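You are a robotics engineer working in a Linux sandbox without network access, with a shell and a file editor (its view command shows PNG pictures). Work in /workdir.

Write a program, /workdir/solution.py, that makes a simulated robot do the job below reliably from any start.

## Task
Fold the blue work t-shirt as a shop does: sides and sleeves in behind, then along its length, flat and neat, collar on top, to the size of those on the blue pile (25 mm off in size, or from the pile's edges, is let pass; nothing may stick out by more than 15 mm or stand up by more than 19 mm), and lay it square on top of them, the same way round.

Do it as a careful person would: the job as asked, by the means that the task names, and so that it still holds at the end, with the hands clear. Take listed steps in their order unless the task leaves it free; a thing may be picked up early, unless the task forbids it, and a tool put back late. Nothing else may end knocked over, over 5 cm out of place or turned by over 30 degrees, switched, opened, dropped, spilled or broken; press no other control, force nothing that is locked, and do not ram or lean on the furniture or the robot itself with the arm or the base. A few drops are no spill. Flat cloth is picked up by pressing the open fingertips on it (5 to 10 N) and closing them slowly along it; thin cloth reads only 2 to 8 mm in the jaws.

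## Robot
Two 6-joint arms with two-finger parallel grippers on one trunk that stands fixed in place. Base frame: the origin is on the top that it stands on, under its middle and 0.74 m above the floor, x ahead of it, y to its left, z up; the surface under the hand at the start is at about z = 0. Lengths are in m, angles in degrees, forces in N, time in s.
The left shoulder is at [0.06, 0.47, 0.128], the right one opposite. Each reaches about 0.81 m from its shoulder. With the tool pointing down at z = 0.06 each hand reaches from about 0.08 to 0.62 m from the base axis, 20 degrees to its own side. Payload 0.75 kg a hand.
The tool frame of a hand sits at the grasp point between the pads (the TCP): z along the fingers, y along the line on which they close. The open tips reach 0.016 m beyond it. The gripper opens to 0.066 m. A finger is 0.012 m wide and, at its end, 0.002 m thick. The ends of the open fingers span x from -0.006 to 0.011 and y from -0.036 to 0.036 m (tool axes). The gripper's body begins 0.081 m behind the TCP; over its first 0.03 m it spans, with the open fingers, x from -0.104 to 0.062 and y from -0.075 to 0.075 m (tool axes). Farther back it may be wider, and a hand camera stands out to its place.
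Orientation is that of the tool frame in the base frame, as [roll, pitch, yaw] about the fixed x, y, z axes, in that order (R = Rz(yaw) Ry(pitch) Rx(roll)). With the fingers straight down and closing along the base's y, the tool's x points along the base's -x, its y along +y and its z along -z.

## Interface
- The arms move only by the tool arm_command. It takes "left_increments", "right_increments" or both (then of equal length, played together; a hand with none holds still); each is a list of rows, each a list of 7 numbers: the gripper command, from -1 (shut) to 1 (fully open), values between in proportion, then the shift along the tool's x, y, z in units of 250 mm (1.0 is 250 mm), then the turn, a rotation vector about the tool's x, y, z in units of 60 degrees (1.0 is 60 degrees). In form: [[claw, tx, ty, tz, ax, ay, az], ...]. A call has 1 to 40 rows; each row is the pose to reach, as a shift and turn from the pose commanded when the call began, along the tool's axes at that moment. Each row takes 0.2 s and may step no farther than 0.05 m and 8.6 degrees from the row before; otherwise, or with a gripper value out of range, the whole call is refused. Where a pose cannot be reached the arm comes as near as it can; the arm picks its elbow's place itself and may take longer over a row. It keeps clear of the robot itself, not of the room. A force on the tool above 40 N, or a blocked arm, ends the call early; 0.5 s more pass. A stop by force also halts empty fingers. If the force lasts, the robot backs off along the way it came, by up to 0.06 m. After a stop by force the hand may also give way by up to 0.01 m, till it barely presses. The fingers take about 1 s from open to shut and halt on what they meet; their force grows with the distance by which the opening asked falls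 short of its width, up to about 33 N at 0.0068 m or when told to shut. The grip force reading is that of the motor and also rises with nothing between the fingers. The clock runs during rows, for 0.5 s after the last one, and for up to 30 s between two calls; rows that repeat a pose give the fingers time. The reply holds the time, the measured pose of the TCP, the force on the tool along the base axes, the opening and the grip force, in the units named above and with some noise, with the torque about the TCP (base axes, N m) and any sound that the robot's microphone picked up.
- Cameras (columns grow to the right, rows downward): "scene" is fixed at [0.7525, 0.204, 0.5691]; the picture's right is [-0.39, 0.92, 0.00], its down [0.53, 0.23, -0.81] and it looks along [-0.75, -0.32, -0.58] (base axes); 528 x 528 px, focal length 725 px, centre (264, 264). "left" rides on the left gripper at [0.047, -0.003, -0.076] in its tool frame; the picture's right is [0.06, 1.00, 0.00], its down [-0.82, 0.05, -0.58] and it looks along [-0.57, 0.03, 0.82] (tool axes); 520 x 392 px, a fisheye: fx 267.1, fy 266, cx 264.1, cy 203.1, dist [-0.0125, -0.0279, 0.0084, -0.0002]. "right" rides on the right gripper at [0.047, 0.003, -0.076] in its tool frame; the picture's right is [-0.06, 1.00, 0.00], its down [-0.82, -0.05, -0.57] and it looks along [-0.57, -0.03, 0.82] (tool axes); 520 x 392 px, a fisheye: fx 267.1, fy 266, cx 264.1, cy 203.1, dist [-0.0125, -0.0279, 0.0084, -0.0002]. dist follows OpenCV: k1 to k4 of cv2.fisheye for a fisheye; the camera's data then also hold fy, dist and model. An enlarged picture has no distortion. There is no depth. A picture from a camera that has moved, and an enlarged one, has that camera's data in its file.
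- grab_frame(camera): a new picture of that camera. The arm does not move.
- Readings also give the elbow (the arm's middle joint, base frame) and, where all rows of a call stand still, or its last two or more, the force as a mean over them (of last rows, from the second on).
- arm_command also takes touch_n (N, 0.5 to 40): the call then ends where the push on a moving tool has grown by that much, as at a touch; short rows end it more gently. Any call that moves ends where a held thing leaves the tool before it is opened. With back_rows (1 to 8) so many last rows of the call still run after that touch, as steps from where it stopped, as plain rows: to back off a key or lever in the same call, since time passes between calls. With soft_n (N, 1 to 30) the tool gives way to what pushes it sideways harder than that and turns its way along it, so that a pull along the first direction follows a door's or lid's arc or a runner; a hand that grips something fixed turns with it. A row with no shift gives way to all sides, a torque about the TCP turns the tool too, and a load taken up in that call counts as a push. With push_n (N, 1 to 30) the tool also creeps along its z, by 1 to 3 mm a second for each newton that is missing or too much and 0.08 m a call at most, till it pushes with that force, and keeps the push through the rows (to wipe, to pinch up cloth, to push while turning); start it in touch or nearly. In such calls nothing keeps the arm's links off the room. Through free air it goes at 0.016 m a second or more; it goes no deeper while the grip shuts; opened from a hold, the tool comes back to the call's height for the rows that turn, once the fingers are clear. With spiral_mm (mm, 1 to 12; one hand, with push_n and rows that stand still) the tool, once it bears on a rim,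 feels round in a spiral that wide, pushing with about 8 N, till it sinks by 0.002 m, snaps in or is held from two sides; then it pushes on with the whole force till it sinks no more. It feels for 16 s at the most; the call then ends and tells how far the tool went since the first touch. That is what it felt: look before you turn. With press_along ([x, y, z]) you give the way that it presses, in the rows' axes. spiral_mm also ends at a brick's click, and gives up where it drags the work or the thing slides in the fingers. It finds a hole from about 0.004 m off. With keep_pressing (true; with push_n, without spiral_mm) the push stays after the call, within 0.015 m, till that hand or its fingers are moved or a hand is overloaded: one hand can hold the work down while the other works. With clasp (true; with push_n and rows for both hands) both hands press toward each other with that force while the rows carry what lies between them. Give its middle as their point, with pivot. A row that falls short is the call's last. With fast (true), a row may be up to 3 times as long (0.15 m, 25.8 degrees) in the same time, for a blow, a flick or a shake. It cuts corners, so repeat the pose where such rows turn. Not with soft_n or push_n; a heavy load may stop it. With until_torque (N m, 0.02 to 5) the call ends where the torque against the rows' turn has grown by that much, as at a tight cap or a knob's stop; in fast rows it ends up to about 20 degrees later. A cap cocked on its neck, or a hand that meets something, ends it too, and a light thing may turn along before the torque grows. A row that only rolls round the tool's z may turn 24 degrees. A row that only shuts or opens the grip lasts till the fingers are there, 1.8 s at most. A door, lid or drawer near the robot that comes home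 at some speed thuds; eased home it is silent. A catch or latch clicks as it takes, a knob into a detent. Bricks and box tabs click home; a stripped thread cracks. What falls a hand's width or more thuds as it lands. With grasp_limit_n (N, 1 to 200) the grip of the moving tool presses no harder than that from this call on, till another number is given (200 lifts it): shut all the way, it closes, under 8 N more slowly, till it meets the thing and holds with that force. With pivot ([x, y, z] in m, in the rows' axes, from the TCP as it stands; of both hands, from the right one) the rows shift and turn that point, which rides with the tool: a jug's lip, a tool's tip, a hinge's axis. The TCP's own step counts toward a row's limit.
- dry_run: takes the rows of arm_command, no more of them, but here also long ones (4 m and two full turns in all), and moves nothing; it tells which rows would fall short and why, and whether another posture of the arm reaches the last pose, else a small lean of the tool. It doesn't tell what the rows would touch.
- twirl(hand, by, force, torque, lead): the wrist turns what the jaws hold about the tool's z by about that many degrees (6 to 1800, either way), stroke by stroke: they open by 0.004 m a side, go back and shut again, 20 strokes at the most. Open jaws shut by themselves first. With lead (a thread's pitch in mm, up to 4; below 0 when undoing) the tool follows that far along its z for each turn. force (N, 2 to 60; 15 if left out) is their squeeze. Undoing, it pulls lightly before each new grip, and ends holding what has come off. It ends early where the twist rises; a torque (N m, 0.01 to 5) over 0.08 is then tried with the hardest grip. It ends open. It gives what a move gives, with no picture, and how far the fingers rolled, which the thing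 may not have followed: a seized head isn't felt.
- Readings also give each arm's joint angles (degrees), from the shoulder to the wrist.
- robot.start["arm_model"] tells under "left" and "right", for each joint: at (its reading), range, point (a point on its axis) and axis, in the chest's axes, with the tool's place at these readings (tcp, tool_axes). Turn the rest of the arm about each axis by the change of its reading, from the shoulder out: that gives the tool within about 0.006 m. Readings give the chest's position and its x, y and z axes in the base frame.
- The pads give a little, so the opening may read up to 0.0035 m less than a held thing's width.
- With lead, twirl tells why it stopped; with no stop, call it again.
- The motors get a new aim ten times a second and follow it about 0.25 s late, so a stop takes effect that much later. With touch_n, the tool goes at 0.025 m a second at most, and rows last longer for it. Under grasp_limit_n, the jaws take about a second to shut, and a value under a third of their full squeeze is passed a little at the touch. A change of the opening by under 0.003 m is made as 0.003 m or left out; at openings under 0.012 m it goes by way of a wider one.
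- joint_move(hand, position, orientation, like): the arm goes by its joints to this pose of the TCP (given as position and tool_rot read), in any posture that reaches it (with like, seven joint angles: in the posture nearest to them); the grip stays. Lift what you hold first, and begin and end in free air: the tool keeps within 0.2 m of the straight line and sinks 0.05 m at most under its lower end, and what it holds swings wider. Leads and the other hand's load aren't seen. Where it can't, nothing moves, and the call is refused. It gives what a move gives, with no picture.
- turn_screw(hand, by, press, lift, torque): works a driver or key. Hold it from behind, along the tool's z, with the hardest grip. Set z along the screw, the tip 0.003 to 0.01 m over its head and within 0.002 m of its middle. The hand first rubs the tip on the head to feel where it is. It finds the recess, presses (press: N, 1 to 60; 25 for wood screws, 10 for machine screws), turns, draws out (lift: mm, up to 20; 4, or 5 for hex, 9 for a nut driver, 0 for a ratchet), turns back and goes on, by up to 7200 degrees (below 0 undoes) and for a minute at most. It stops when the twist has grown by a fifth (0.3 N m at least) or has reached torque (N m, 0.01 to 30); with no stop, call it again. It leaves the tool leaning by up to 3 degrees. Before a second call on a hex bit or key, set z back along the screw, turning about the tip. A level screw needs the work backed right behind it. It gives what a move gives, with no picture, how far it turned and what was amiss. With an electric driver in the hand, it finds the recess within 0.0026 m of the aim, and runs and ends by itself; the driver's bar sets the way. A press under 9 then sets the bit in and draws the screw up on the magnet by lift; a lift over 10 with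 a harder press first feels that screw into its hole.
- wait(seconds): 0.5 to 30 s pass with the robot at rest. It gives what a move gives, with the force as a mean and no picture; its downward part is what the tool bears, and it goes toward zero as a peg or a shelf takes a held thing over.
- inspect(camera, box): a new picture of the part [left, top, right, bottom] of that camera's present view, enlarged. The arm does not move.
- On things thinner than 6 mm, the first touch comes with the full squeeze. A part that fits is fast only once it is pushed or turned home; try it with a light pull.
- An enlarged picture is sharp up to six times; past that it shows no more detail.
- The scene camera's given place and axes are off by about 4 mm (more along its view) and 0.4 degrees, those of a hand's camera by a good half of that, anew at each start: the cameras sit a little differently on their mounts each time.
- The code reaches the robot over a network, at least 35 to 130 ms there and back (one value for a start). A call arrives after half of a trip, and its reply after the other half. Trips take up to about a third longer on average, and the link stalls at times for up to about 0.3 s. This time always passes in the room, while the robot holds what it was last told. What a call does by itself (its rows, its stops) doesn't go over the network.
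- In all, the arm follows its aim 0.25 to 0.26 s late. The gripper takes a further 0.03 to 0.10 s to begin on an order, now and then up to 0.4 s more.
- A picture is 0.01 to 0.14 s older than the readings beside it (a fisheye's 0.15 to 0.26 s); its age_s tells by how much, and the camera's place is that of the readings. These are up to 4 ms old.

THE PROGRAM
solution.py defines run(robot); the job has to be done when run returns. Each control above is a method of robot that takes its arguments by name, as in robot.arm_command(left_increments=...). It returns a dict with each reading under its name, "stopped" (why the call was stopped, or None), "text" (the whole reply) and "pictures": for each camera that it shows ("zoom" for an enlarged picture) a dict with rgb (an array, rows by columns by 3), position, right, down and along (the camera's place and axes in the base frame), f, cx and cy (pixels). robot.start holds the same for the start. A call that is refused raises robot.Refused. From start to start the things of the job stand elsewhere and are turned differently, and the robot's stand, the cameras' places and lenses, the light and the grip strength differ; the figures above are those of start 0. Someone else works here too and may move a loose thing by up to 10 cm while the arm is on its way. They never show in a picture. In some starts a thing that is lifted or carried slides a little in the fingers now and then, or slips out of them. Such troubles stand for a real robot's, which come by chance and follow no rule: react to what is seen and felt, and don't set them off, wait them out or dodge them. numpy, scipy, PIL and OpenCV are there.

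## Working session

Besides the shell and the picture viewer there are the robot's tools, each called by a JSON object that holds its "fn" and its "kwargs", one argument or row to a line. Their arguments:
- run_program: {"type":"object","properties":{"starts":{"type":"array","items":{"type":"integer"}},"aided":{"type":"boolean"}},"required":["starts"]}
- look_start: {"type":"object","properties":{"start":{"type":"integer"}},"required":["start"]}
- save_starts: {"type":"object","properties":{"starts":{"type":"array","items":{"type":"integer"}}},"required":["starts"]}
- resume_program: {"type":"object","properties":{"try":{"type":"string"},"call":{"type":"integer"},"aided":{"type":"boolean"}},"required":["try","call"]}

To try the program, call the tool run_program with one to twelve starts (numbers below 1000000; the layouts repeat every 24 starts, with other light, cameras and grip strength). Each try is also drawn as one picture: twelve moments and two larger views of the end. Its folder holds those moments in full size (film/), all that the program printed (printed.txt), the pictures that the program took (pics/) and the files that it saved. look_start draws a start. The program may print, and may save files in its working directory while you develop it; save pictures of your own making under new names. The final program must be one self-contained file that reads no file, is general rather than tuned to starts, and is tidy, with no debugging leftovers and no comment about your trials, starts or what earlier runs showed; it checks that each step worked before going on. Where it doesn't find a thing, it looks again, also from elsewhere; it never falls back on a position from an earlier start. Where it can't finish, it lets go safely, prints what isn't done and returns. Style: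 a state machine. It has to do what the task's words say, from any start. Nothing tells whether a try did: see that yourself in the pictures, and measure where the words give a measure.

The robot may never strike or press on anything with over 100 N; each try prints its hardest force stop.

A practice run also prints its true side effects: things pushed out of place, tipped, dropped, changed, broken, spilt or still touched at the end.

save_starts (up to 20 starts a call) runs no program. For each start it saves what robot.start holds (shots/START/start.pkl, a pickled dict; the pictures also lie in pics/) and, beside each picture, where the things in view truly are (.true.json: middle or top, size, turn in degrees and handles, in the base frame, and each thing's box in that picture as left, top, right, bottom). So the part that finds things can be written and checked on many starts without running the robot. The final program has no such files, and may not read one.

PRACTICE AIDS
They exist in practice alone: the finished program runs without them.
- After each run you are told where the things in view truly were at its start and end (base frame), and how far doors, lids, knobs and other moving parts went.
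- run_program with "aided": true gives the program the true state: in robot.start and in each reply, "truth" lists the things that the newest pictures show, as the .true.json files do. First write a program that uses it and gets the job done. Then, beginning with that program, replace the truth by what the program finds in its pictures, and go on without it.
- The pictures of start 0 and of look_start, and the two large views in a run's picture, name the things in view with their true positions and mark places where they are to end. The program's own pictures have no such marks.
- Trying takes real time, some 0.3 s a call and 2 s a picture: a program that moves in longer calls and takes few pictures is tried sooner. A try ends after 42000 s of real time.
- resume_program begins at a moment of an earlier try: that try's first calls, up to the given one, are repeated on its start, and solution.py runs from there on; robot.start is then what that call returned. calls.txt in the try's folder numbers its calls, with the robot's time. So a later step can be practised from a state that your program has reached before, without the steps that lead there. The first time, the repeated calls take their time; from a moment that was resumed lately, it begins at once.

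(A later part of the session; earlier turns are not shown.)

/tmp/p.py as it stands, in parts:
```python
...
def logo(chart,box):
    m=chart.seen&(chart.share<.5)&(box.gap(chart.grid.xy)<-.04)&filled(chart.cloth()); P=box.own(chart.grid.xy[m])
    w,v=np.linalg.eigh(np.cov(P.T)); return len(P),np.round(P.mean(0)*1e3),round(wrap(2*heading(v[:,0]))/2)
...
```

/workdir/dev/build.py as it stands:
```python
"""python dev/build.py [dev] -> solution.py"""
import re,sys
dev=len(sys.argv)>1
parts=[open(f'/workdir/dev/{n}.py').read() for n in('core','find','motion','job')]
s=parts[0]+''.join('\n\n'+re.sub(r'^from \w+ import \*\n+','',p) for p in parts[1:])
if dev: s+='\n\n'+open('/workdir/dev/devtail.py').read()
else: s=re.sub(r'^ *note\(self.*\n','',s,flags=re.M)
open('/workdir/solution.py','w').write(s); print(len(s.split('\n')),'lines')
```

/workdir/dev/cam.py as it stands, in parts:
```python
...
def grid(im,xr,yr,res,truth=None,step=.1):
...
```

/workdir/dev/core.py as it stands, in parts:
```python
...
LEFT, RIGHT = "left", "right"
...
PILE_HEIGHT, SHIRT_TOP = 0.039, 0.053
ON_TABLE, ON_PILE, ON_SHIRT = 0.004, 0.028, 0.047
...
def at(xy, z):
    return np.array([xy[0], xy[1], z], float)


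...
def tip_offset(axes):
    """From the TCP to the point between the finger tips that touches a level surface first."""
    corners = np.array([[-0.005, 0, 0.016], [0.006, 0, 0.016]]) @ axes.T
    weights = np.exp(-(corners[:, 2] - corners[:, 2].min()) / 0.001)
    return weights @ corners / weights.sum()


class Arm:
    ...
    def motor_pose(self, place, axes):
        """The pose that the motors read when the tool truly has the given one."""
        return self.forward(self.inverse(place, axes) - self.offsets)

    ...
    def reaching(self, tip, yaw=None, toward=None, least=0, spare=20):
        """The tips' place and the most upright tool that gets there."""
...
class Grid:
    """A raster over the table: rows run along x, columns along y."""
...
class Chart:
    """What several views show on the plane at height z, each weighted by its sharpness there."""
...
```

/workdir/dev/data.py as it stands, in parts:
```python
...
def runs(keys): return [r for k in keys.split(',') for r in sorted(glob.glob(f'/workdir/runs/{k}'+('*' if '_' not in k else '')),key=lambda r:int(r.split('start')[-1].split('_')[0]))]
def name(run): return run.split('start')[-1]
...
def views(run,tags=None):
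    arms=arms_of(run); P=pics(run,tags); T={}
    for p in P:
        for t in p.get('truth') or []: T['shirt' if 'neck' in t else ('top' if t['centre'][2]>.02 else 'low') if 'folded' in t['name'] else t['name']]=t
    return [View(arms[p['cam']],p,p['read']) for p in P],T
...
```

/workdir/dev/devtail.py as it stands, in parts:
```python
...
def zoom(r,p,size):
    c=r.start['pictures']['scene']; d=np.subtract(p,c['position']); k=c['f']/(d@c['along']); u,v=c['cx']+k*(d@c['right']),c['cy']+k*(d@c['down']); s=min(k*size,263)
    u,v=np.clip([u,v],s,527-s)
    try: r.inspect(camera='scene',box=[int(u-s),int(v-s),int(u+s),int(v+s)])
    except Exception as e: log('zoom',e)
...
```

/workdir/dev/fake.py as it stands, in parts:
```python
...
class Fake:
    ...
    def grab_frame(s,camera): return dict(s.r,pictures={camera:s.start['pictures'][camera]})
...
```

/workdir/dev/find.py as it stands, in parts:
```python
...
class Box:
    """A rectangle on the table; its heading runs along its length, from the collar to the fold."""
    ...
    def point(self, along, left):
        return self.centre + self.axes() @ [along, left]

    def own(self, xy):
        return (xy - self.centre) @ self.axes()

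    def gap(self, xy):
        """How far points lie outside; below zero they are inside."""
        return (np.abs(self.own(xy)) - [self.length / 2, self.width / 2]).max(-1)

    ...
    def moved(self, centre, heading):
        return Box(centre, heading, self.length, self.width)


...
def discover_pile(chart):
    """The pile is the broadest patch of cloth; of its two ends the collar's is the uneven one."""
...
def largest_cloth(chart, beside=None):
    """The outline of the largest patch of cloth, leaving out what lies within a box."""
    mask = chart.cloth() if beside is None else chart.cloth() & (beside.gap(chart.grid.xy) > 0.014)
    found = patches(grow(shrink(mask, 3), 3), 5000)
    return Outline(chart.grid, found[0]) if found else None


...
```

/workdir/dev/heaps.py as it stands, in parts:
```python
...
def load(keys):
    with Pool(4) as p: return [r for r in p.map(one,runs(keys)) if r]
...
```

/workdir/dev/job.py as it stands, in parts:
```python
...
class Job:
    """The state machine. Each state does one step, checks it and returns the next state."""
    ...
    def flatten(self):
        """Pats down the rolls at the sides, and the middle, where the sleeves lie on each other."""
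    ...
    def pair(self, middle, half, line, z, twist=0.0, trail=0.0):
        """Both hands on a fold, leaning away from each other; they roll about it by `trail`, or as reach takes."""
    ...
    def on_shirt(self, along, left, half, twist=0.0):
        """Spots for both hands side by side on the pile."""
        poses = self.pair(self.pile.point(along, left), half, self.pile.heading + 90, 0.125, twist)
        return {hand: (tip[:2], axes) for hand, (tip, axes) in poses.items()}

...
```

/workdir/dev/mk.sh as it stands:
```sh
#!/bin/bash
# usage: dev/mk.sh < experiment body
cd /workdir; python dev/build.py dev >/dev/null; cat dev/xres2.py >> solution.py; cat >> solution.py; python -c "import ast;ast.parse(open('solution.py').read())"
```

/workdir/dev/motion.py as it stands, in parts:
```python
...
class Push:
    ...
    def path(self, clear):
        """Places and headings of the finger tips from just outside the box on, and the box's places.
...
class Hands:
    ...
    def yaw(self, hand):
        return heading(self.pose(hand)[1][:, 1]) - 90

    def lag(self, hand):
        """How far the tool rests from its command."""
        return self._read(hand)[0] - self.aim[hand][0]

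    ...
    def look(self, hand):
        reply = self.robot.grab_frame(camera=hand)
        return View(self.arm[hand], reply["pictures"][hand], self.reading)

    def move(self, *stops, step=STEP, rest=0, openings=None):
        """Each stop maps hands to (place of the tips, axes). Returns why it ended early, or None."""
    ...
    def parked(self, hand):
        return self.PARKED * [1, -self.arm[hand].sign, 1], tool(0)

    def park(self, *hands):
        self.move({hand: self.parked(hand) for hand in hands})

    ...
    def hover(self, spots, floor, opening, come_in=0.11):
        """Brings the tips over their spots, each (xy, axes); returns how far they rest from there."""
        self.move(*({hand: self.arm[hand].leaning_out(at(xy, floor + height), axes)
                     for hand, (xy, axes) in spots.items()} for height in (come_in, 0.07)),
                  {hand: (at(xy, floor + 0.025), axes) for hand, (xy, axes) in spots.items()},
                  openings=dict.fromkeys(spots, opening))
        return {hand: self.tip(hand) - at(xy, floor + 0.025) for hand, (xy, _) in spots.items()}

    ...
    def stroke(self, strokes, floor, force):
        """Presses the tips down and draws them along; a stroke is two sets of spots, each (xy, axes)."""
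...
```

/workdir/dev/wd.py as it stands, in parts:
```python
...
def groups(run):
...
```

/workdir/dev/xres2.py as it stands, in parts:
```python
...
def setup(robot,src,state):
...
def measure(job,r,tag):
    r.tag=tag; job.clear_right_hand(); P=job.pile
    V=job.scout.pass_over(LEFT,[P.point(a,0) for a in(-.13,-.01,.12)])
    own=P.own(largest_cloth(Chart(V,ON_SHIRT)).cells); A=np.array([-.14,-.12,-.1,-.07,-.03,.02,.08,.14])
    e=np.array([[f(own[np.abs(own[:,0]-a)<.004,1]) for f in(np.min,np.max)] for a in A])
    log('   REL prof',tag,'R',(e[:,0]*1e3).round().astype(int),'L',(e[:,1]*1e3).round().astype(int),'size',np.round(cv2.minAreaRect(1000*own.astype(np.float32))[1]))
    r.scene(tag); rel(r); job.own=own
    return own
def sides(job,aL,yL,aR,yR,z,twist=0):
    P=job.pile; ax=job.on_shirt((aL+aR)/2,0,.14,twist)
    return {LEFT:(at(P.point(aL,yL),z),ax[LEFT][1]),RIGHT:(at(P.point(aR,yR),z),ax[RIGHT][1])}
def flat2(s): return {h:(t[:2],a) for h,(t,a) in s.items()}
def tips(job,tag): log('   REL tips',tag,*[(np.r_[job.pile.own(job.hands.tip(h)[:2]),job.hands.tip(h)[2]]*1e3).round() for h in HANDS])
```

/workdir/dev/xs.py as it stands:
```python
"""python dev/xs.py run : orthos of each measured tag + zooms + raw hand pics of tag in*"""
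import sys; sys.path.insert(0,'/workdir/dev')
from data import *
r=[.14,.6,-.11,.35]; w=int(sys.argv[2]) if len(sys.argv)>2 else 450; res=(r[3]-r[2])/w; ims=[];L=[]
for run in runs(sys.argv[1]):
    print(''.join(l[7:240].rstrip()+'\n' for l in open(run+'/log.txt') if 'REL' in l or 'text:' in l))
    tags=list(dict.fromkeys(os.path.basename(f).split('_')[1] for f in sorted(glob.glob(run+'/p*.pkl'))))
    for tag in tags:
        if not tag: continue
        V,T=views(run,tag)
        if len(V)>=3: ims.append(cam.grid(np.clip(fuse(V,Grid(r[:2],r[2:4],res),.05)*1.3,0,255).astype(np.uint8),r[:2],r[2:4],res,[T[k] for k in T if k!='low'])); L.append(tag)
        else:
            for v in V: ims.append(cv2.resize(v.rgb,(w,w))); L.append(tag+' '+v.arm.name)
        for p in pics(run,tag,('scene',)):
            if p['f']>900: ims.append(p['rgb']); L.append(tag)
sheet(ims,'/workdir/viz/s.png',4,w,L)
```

View /workdir/viz/s.png

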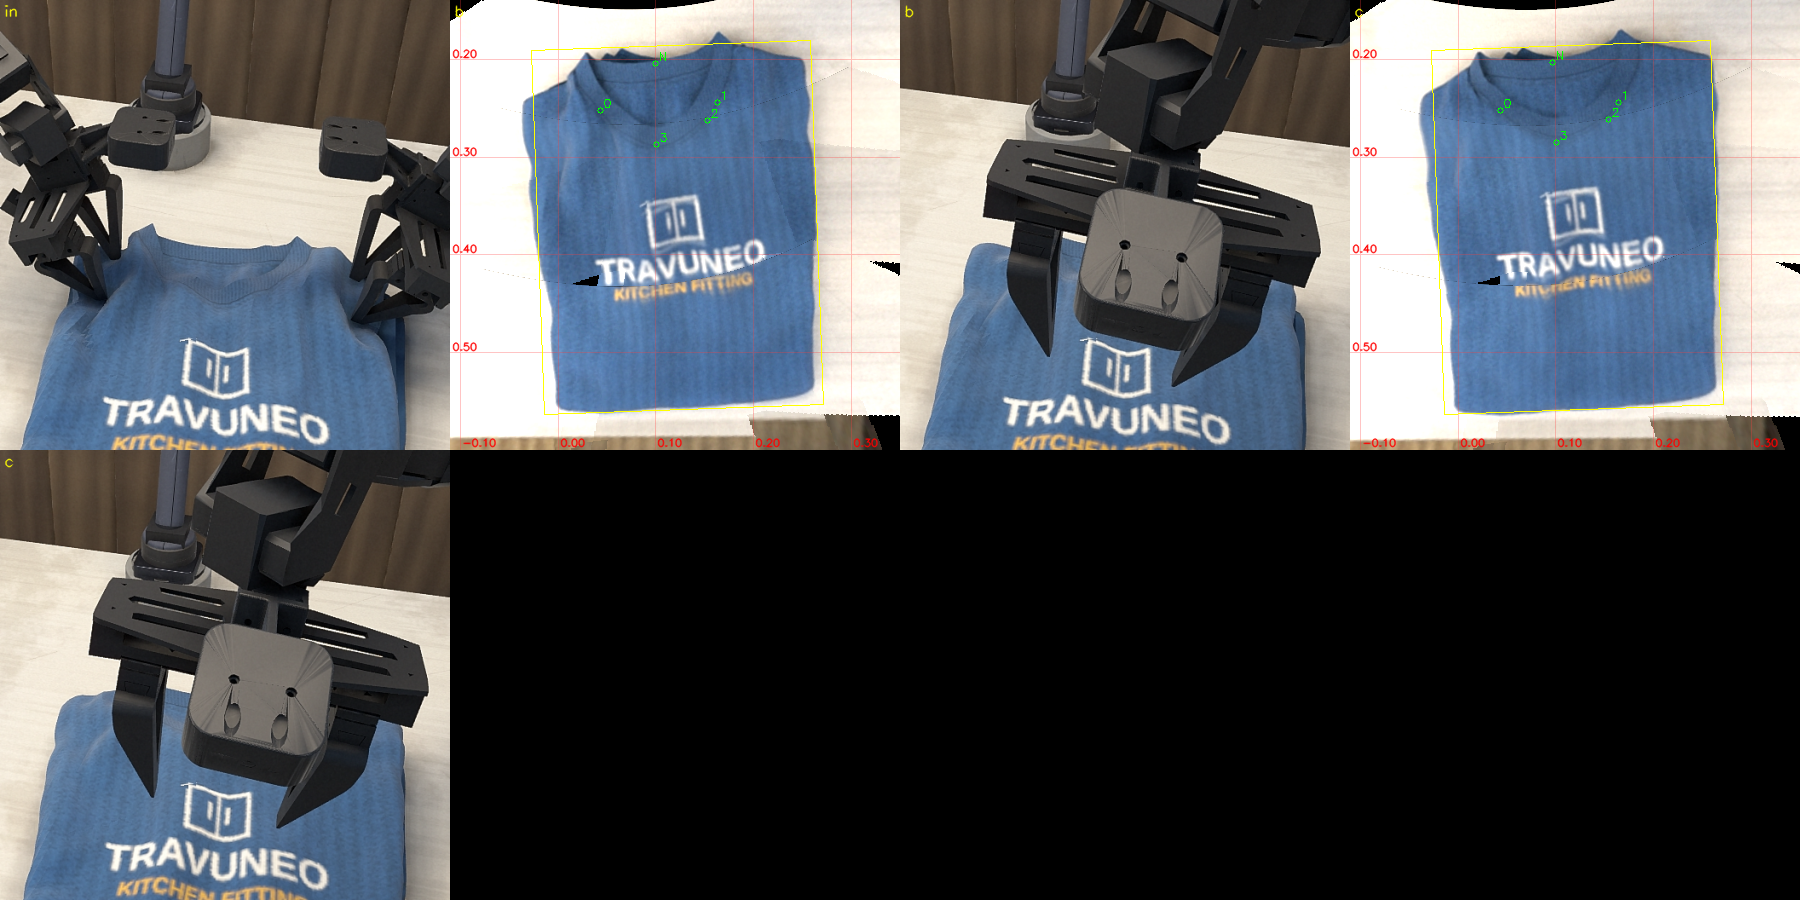

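```bash
cd /workdir; cat >> dev/xres2.py <<'EOF'
def show(job,r,tag):
    measure(job,r,tag); job.hands.park(LEFT); zoom(r,(.33,.12,.05),.2)
EOF
dev/mk.sh <<'EOF'
def run(robot):
    job,r=setup(robot,'056_start844','s150_flatten'); H=job.hands; P=job.pile
    yR,yL=-.162,.154
    for tag,aL,aR,D in(('b',-.12,-.095,.062),('c',-.07,-.05,.055)):
        H.move(job.pair(P.centre,.17,90,.2))
        off=H.hover(flat2(sides(job,aL,yL+.016,aR,yR-.016,0)),.036,.066); tips(job,'hover')
        S=lambda d,z:{h:(t-off[h],a) for h,(t,a) in sides(job,aL,yL-d,aR,yR+d,z).items()}
        r.tag='in'+tag
        H.move(S(-.016,.036),S(.002,.039),S(.012,.046),S(.026,.05),S(D,.053),step=.014); tips(job,'in'); zoom(r,(.3,.12,.05),.2)
        H.move(S(D-.01,.11),step=.02)
        show(job,r,tag)
    job.flatten(); show(job,r,'d')
EOF
```

```text
(no output)
```

{"fn": "resume_program", "kwargs": {
  "try": "056_start844",
  "call": 150,
  "aided": true
}}

```text
start 844: the program ran to its end; ended at 339 s after 64 calls; force stops 0; side effects: crew pile was pushed out of place; picture: runs/061_start844/film.png
truly, at the start (base frame, m): blue work t-shirt middle [0.377, 0.007, 0.021], its own corners (two of the hem, then the upper outer ends) [[0.539, 0.243, 0.012], [0.516, 0.081, 0.002], [0.361, -0.181, 0.008], [0.374, 0.081, 0.035]], the middle of its top edge [0.396, -0.193, 0.002], 23% lying open
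truly, at the end (base frame, m): blue work t-shirt middle [0.382, 0.125, 0.05], its own corners (two of the hem, then the upper outer ends) [[0.25, 0.052, 0.047], [0.245, 0.16, 0.046], [0.262, 0.153, 0.049], [0.287, 0.106, 0.051]], the middle of its top edge [0.206, 0.099, 0.041], 28% lying open; folded blue work t-shirt middle [0.372, 0.122, 0.029], turned 92.0 degrees; folded blue work t-shirt middle [0.358, 0.13, 0.009], turned 90.0 degrees
```

```bash
cd /workdir && dev/mk.sh <<'EOF'
def run(robot):
    job,r=setup(robot,'056_start844','s150_flatten'); H=job.hands; P=job.pile
    H.move(job.pair(P.centre,.15,90,.2))
    H.stroke([[job.on_shirt(a,-.002,half) for half in(.132,.132-d)] for a,d in((-.122,.028),(-.06,.02))],SHIRT_TOP-.005,force=5)
    show(job,r,'b')
    job.flatten(); show(job,r,'d')
EOF
```

```text
(no output)
```

{"fn": "resume_program", "kwargs": {
  "try": "056_start844",
  "call": 150,
  "aided": true
}}

```text
start 844: the program ran to its end; ended at 319 s after 47 calls; force stops 0; side effects: crew pile was pushed out of place; picture: runs/062_start844/film.png
truly, at the start (base frame, m): blue work t-shirt middle [0.377, 0.007, 0.021], its own corners (two of the hem, then the upper outer ends) [[0.539, 0.243, 0.012], [0.516, 0.081, 0.002], [0.361, -0.181, 0.008], [0.374, 0.081, 0.035]], the middle of its top edge [0.396, -0.193, 0.002], 23% lying open
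truly, at the end (base frame, m): blue work t-shirt middle [0.382, 0.124, 0.05], its own corners (two of the hem, then the upper outer ends) [[0.251, 0.045, 0.052], [0.244, 0.168, 0.046], [0.262, 0.157, 0.048], [0.287, 0.103, 0.048]], the middle of its top edge [0.204, 0.102, 0.041], 29% lying open; folded blue work t-shirt middle [0.372, 0.122, 0.029], turned 92.0 degrees; folded blue work t-shirt middle [0.358, 0.13, 0.009], turned 90.0 degrees
```

```bash
cd /workdir; python dev/xs.py 061,062
```

```text
tips hover [-120.  173.   68.] [ -94. -180.   68.]
tips in [-125.   95.   47.] [ -96. -104.   47.]
prof b R [-149 -152 -151 -148 -147 -143 -134 -137] L [144 145 146 144 142 140 136 133] size [373. 299.]
b slab [0.372, 0.122, 0.029] 92.0 low [0.358, 0.13, 0.009] 90.0 N (-166,-17) M (10,1) own (-123,-66) (-125,41) (-108,34) (-85,-18) quad (174,-127) (165,136) (-163,134) (-136,-149) top 0.076
tips hover [-71. 174.  68.] [ -50. -181.   69.]
tips in [-73. 102.  47.] [ -50. -110.   47.]
prof c R [-139 -146 -143 -140 -139 -137 -136 -137] L [144 145 146 144 142 142 134 133] size [377. 291.]
c slab [0.372, 0.122, 0.029] 92.0 low [0.358, 0.13, 0.009] 90.0 N (-166,-17) M (10,2) own (-124,-63) (-125,42) (-108,34) (-86,-16) quad (174,-127) (163,138) (-163,135) (-131,-147) top 0.079
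rolls slab [0.372, 0.122, 0.029] 92.0 low [0.358, 0.13, 0.009] 90.0 N (-166,-18) M (10,2) own (-124,-65) (-125,42) (-108,34) (-85,-18) quad (175,-126) (165,137) (-162,137) (-132,-150) top 0.074
prof d R [-143 -148 -147 -146 -141 -141 -134 -133] L [146 147 148 142 140 140 136 133] size [375. 297.]
d slab [0.372, 0.122, 0.029] 92.0 low [0.358, 0.13, 0.009] 90.0 N (-166,-17) M (10,2) own (-124,-65) (-125,42) (-108,34) (-85,-13) quad (175,-125) (165,137) (-163,138) (-132,-150) top 0.07

prof b R [-147 -152 -151 -148 -144 -145 -136 -137] L [138 137 136 136 138 140 136 133] size [378. 292.]
b slab [0.372, 0.122, 0.029] 92.0 low [0.358, 0.13, 0.009] 90.0 N (-168,-15) M (10,1) own (-123,-71) (-126,50) (-108,38) (-87,-16) quad (175,-126) (167,135) (-162,137) (-133,-155) top 0.074
rolls slab [0.372, 0.122, 0.029] 92.0 low [0.358, 0.13, 0.009] 90.0 N (-168,-14) M (10,1) own (-123,-72) (-126,50) (-108,38) (-87,-16) quad (177,-125) (168,135) (-163,138) (-134,-155) top 0.073
prof d R [-147 -152 -153 -150 -147 -145 -138 -135] L [140 139 138 136 140 140 136 133] size [379. 294.]
d slab [0.372, 0.122, 0.029] 92.0 low [0.358, 0.13, 0.009] 90.0 N (-168,-14) M (10,1) own (-123,-72) (-126,50) (-108,38) (-85,-16) quad (177,-124) (168,135) (-163,138) (-134,-155) top 0.073
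```

View /workdir/viz/s.png

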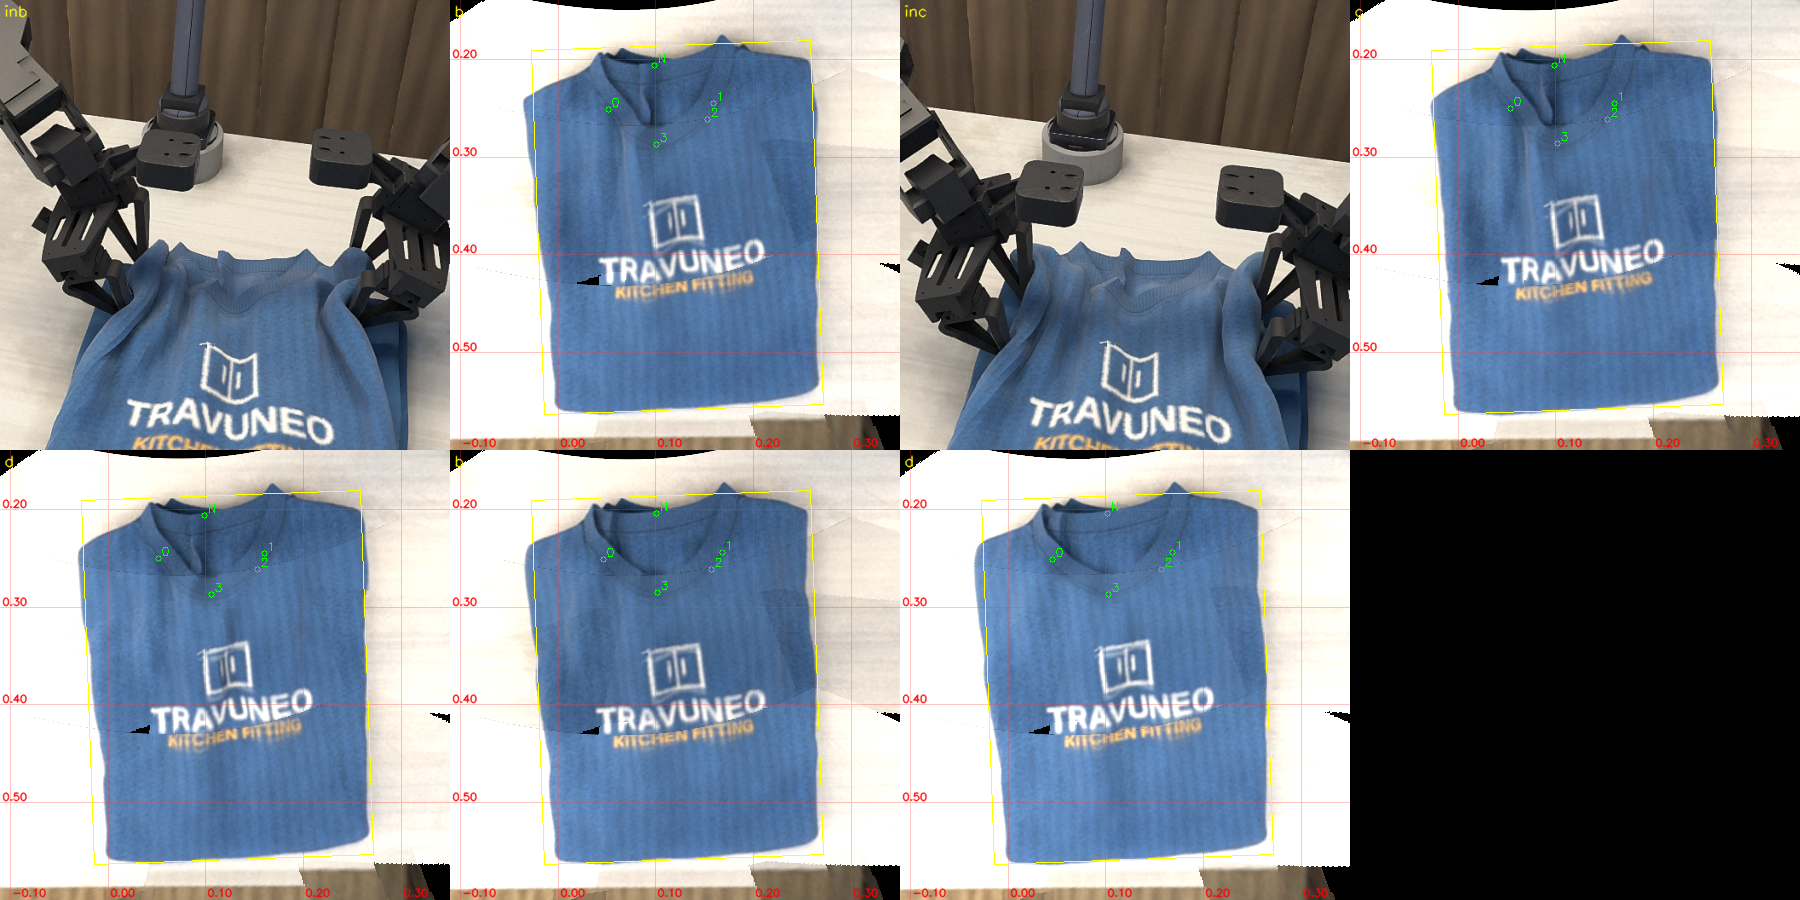

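```bash
cd /workdir; cat > dev/pw.py <<'EOF'
import sys; sys.path.insert(0,'/workdir/dev')
from wd import *
def ext(V,z,box):
    f=Chart(V,z,Grid(*zip(box.centre-.2,box.centre+.2),.001)); m=f.seen&(f.share<.5)&(box.gap(f.grid.xy)<-.04); own=box.own(f.grid.xy[m])
    lo,hi=np.percentile(own,(.5,99.5),axis=0); logo=own[own[:,0]<lo[0]+.04]
    return np.r_[hi-lo,np.ptp(np.percentile(logo[:,1],(1,99))),own.std(0)]*1e3
def one(run):
    S,A,B=groups(run)
    if not A: return None
    o=largest_cloth(Chart(A,.045)); (c,(a,b),ang)=cv2.minAreaRect((o.cells*1000).astype(np.float32)); ang=(ang+45)%90-45
    V,_=views(run,'survey'); P=discover_pile(Chart(V,ON_PILE))
    return name(run),np.r_[ext(V,PILE_HEIGHT,P),ext(A,.061,Box(np.array(c)/1000,ang,.36,.28))]
if __name__=='__main__':
  cv2.setNumThreads(1)
  with Pool(2) as p: R=[r for r in p.map(one,runs(sys.argv[1])) if r]
  for n,v in sorted(R,key=lambda r:r[1][6]): print(n,('%7.1f'*5+' |'+'%7.1f'*5)%tuple(v))
EOF
python dev/pw.py 052,053,054,056,057; cat dev/xres.py; grep -n grab runs/057_start873/calls.txt | tail -18
```

```text
873   100.6  161.1   55.0   26.7   39.5 |  100.9  145.9   42.4   24.9   38.0
782   103.3  163.0   57.1   27.6   40.2 |   99.6  154.1   55.8   26.1   39.3
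758   102.6  164.3   57.1   27.4   40.5 |   99.7  156.9   56.8   26.7   40.3
764   102.6  162.9   55.8   27.7   39.9 |  100.5  157.0   57.5   27.1   39.9
875   100.3  166.2   57.8   27.0   40.9 |  100.5  157.5   55.4   27.1   40.7
774   102.4  161.6   56.9   27.6   39.6 |  100.7  157.6   56.5   27.1   40.6
760   103.5  163.8   56.2   28.3   40.0 |  100.1  158.1   56.0   26.7   40.8
796   101.5  164.5   56.4   27.4   40.7 |   99.6  158.9   56.7   26.8   40.6
778   102.2  164.9   57.0   27.9   40.4 |  101.6  159.0   56.0   27.3   41.1
841   103.5  164.1   56.7   28.1   40.3 |  102.0  159.0   59.2   27.0   40.2
779   100.6  166.9   58.2   26.9   40.8 |  100.6  159.0   57.9   26.7   39.6
866   103.1  166.1   57.5   27.3   40.8 |  100.9  159.3   55.0   26.3   41.3
756   101.3  164.3   56.2   27.5   40.3 |  100.8  159.4   55.4   27.4   40.1
851   100.5  167.1   58.1   27.0   41.2 |   99.0  159.6   57.3   27.0   40.5
773   101.6  165.2   57.2   27.3   41.0 |  101.8  159.7   58.3   27.3   40.2
757    99.1  166.0   59.1   26.6   40.2 |  100.0  160.0   56.0   26.2   41.0
759   101.1  163.9   57.3   27.1   40.2 |  101.0  160.1   55.7   26.7   41.1
874   102.5  163.8   56.5   27.8   40.3 |   99.3  160.1   56.3   26.3   41.0
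767   101.8  165.3   56.3   27.2   40.4 |  100.5  160.2   57.7   26.3   40.3
776   100.7  162.9   57.1   27.2   40.0 |  100.7  160.3   56.0   26.9   40.7
791   103.1  165.9   57.2   27.6   40.5 |  101.2  160.4   57.5   27.0   41.2
790   102.0  166.0   58.0   27.5   40.8 |  102.4  160.4   54.8   27.0   40.8
868   101.5  164.4   57.3   27.5   40.2 |  103.4  160.4   57.9   27.4   40.3
768   101.6  165.0   57.5   27.7   40.3 |  102.3  160.5   56.7   27.2   40.7
842   103.5  166.1   57.7   27.4   40.7 |  100.7  160.7   56.0   26.6   40.6
872   101.0  163.9   57.1   27.2   40.2 |   99.5  160.9   57.7   26.6   40.8
870   103.3  161.7   57.1   27.8   39.2 |   99.2  161.1   57.4   26.7   41.2
864   102.3  165.0   56.6   27.8   40.4 |  102.4  161.2   57.2   27.4   40.7
761   101.2  167.1   57.2   27.1   41.2 |  101.0  161.4   56.2   26.6   41.6
803   100.8  166.9   58.3   27.0   40.8 |  100.7  161.4   58.3   26.8   41.0
797   102.0  165.0   57.9   27.5   40.9 |  102.7  161.4   57.6   26.5   41.4
777   100.6  162.0   55.3   27.2   39.9 |  106.3  161.5   58.4   27.6   41.1
871   103.6  164.9   56.6   27.5   40.4 |   98.7  161.5   58.0   26.4   41.0
793   103.6  164.1   56.7   28.2   40.2 |   99.2  161.7   57.8   26.6   40.9
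801   100.7  162.6   55.6   27.2   40.0 |  100.8  161.8   57.3   26.4   41.2
762   102.1  164.4   56.6   27.6   40.3 |   98.6  161.8   57.3   26.5   40.7
799   103.7  160.3   54.7   26.7   39.2 |   98.6  161.9   56.1   25.9   40.8
789   102.5  165.6   57.4   27.7   40.7 |  100.2  161.9   57.1   26.6   41.1
828   101.7  164.9   57.5   27.8   40.5 |  101.0  162.0   57.0   26.7   41.3
865   102.8  164.1   56.6   27.9   40.2 |  102.0  162.0   56.7   26.7   41.4
839   102.1  165.7   57.1   27.3   40.6 |  100.8  162.1   59.4   27.3   41.2
849   100.4  161.2   55.7   27.1   39.7 |  100.2  162.3   58.2   26.9   41.2
847   103.4  164.0   56.3   27.4   40.0 |   98.6  162.3   57.2   26.1   41.2
775   104.0  163.9   56.2   27.4   40.1 |  100.9  162.3   58.8   26.7   41.3
845   101.4  164.1   56.7   27.2   40.8 |  101.5  162.5   56.7   27.1   40.9
838   102.0  165.9   58.0   27.5   40.8 |   99.2  162.6   55.8   26.2   41.3
771   103.5  165.8   56.0   27.1   40.3 |  100.0  162.9   55.1   26.7   41.1
784   103.3  162.8   55.6   28.1   39.9 |   98.0  163.0   58.0   26.0   41.3
780   101.4  164.3   57.3   27.7   40.5 |  101.9  163.2   58.5   27.1   40.9
844   101.4  164.5   57.0   27.4   40.4 |  103.0  163.2   58.2   27.6   41.0
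832   103.8  163.7   56.0   28.3   40.3 |  102.3  163.2   56.0   26.8   41.5
772   101.1  164.1   56.5   27.3   40.5 |  101.0  164.0   57.0   27.1   42.1
765   103.5  165.7   57.1   27.7   40.7 |  101.9  164.0   56.5   26.6   41.6
869   102.7  165.7   57.9   27.6   40.9 |  103.2  164.6   55.0   27.0   41.5
763   102.1  164.1   56.8   27.6   40.3 |  100.3  164.7   55.6   26.2   42.5
867   103.3  165.7   55.9   27.1   40.1 |  100.8  165.0   57.1   26.4   42.2
830   103.0  162.8   56.9   27.6   40.0 |  100.2  165.1   57.2   26.4   41.9
766   101.0  165.0   57.0   27.5   40.3 |  100.1  165.3   59.4   27.0   41.8
770   103.2  166.6   57.7   27.5   41.0 |   99.0  165.3   57.7   26.4   41.7
769   103.2  164.9   56.9   27.9   40.5 |  100.6  167.0   59.1   26.3   42.9
# resume harness (dev only); appended to a final build
import sys,os,glob; sys.path.insert(0,'/workdir/dev')
from rec import *
def setup(robot,src):
    ST=pickle.load(open('/workdir/shots/218/start.pkl','rb')); r=Rec(robot); first=r.wait(seconds=.5); r.start={**ST,**first}
    job=Job(r); r.hands=job.hands
    for h,(o,m) in pickle.load(open(f'/workdir/runs/{src}/cal.pk','rb')).items(): job.arm[h].offsets,job.arm[h].mount=o,m
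    cast=pickle.load(open(f'/workdir/runs/{src}/cast.pk','rb')); pickle.dump(cast,open('cast.pk','wb'))
    for h,c in cast.items(): job.arm[h].cast=c
    r.tag='x'; r.scene(); [job.hands.look(h) for h in HANDS]
    t=r.truth['top']; job.pile=Box(t['centre'][:2],t['yaw']-90,.35,.278); job.pile=job.pile.moved(job.pile.point(.003,0),job.pile.heading)
    return job,r
def report(job,r,tag,look=True):
    r.tag=tag; r.grab_frame(camera='scene')
    if look:
        job.hands.move(job.pair(job.pile.centre,.18,90,.25)); job.scout.scan(around(job.pile.corners(),.04),.29)
    t,s=r.truth['top'],r.truth['shirt']; B=Box(t['centre'][:2],t['yaw']-90,.372,.286); f=lambda p:'(%d,%d)'%tuple(B.own(np.array(p[:2]))*1e3)
    print(tag,'slab',t['centre'],t['yaw'],'low',r.truth.get('low',{}).get('centre'),'N',f(s['neck']),'M',f(s['centre']),'own',*map(f,s['own_corners']),'quad',*map(f,s['corners']),'top',s['top_z'])
def spots(job,along,left,right,twist=0):
    poses=job.pair(job.pile.point(along,(left+right)/2),(left-right)/2,job.pile.heading+90,.1,twist)
    return {hand:(tip[:2],axes) for hand,(tip,axes) in poses.items()}
95:95 137.2 s grab_frame
96:96 137.3 s grab_frame
98:98 139.3 s grab_frame
109:109 167.3 s grab_frame
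110:110 167.4 s grab_frame
112:112 169.5 s grab_frame
113:113 169.5 s grab_frame
115:115 171.6 s grab_frame
142:142 233.7 s grab_frame
144:144 235.1 s grab_frame
146:146 236.5 s grab_frame
168:168 283.9 s grab_frame
170:170 285.3 s grab_frame
172:172 286.7 s grab_frame
182:182 302.0 s grab_frame
184:184 305.2 s grab_frame
195:195 319.7 s grab_frame
197:197 321.0 s grab_frame
```

```bash
cd /workdir; cat >> dev/xres2.py <<'EOF'
def setup_un(robot,src):
    ST=pickle.load(open('/workdir/shots/218/start.pkl','rb')); r=Rec(robot); first=r.wait(seconds=.5); sc=r.grab_frame(camera='scene'); r.start={**ST,**first,'pictures':sc['pictures']}
    job=Job(r); r.hands=job.hands; H=job.hands
    for h,(o,m) in pickle.load(open(f'/workdir/runs/{src}/cal.pk','rb')).items(): job.arm[h].offsets,job.arm[h].mount=o,m
    cast=pickle.load(open(f'/workdir/runs/{src}/cast.pk','rb')); pickle.dump(cast,open('cast.pk','wb'))
    for h,c in cast.items(): job.arm[h].cast=c
    H.look(LEFT); t=r.truth['top']; job.pile=Box(t['centre'][:2],t['yaw']-90,.352,.28); job.pile=job.pile.moved(job.pile.point(.003,0),job.pile.heading)
    for h,(tip,axes) in {LEFT:job.arm[LEFT].reaching(at(H.tip(LEFT)[:2]+[.002,0],.23),H.yaw(LEFT),spare=8),RIGHT:H.parked(RIGHT)}.items():
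        H.aim[h]=job.arm[h].motor_pose(tip-tip_offset(axes),axes); log('   REL lag',H.lag(h))
    job.print_place=np.array([.036,.001]); job.undone.append('pile back')
    return job,r
EOF
dev/mk.sh <<'EOF'
def run(robot):
    job,r=setup_un(robot,'057_start873'); H=job.hands; P=job.pile
    measure(job,r,'a')
    for tag,plan in(('b',((.0,.022),(-.07,.028),(-.135,.032))),('c',((-.035,.022),(-.125,.028)))):
        H.move(job.pair(P.centre,.15,90,.2))
        H.stroke([[job.on_shirt(a,0,half,4) for half in(.068,.068+d)] for a,d in plan],SHIRT_TOP-.003,force=5)
        measure(job,r,tag)
    job.flatten(); measure(job,r,'d')
EOF
```

```text
(no output)
```

{"fn": "resume_program", "kwargs": {
  "try": "057_start873",
  "call": 146,
  "aided": true
}}

```text
start 873: the program ran to its end; ended at 333 s after 65 calls; force stops 0; side effects: crew pile was pushed out of place; picture: runs/063_start873/film.png
truly, at the start (base frame, m): blue work t-shirt middle [0.347, 0.067, 0.021], its own corners (two of the hem, then the upper outer ends) [[0.515, 0.299, 0.012], [0.488, 0.137, 0.002], [0.326, -0.121, 0.008], [0.347, 0.141, 0.035]], the middle of its top edge [0.361, -0.133, 0.002], 23% lying open; folded blue work t-shirt middle [0.376, 0.541, 0.029], turned 92.0 degrees; folded blue work t-shirt middle [0.36, 0.535, 0.009], turned 90.0 degrees
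truly, at the end (base frame, m): blue work t-shirt middle [0.398, 0.123, 0.051], its own corners (two of the hem, then the upper outer ends) [[0.265, 0.038, 0.047], [0.256, 0.167, 0.052], [0.311, 0.122, 0.046], [0.302, 0.097, 0.048]], the middle of its top edge [0.229, 0.145, 0.041], 28% lying open; folded blue work t-shirt middle [0.389, 0.108, 0.029], turned 91.0 degrees; folded blue work t-shirt middle [0.373, 0.115, 0.009], turned 90.0 degrees
```

```bash
cd /workdir; python dev/xs.py 063
```

```text
lag [-0.002 -0.    -0.004]
lag [ 0.004  0.001 -0.002]
prof a R [-130 -132 -130 -129 -128 -124 -122 -129] L [142 142 142 145 145 146 147 148] size [365. 279.]
a slab [0.389, 0.108, 0.029] 91.0 low [0.373, 0.115, 0.009] 90.0 N (-150,24) M (11,10) own (-125,-67) (-131,51) (-73,11) (-84,-11) quad (160,-128) (168,141) (-151,137) (-161,-94) top 0.078
prof b R [-130 -132 -130 -129 -128 -122 -122 -131] L [152 154 156 153 148 150 149 150] size [288. 364.]
b slab [0.389, 0.108, 0.029] 91.0 low [0.373, 0.115, 0.009] 90.0 N (-157,36) M (9,12) own (-125,-69) (-132,57) (-75,14) (-86,-13) quad (159,-128) (168,141) (-150,150) (-160,-112) top 0.07
prof c R [-130 -132 -130 -129 -128 -124 -124 -131] L [154 156 158 155 149 150 147 148] size [290. 366.]
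c slab [0.389, 0.108, 0.029] 91.0 low [0.373, 0.115, 0.009] 90.0 N (-157,39) M (9,13) own (-125,-68) (-131,60) (-76,15) (-87,-11) quad (168,141) (-148,156) (-161,-107) (159,-128) top 0.07
rolls slab [0.389, 0.108, 0.029] 91.0 low [0.373, 0.115, 0.009] 90.0 N (-157,38) M (9,13) own (-125,-68) (-131,61) (-76,15) (-87,-11) quad (169,141) (-146,157) (-161,-107) (159,-128) top 0.07
prof d R [-130 -132 -130 -129 -128 -124 -122 -131] L [154 156 156 155 151 150 149 150] size [288. 364.]
d slab [0.389, 0.108, 0.029] 91.0 low [0.373, 0.115, 0.009] 90.0 N (-159,39) M (9,14) own (-125,-67) (-131,61) (-77,15) (-87,-9) quad (169,141) (-147,157) (-161,-105) (158,-128) top 0.071
```

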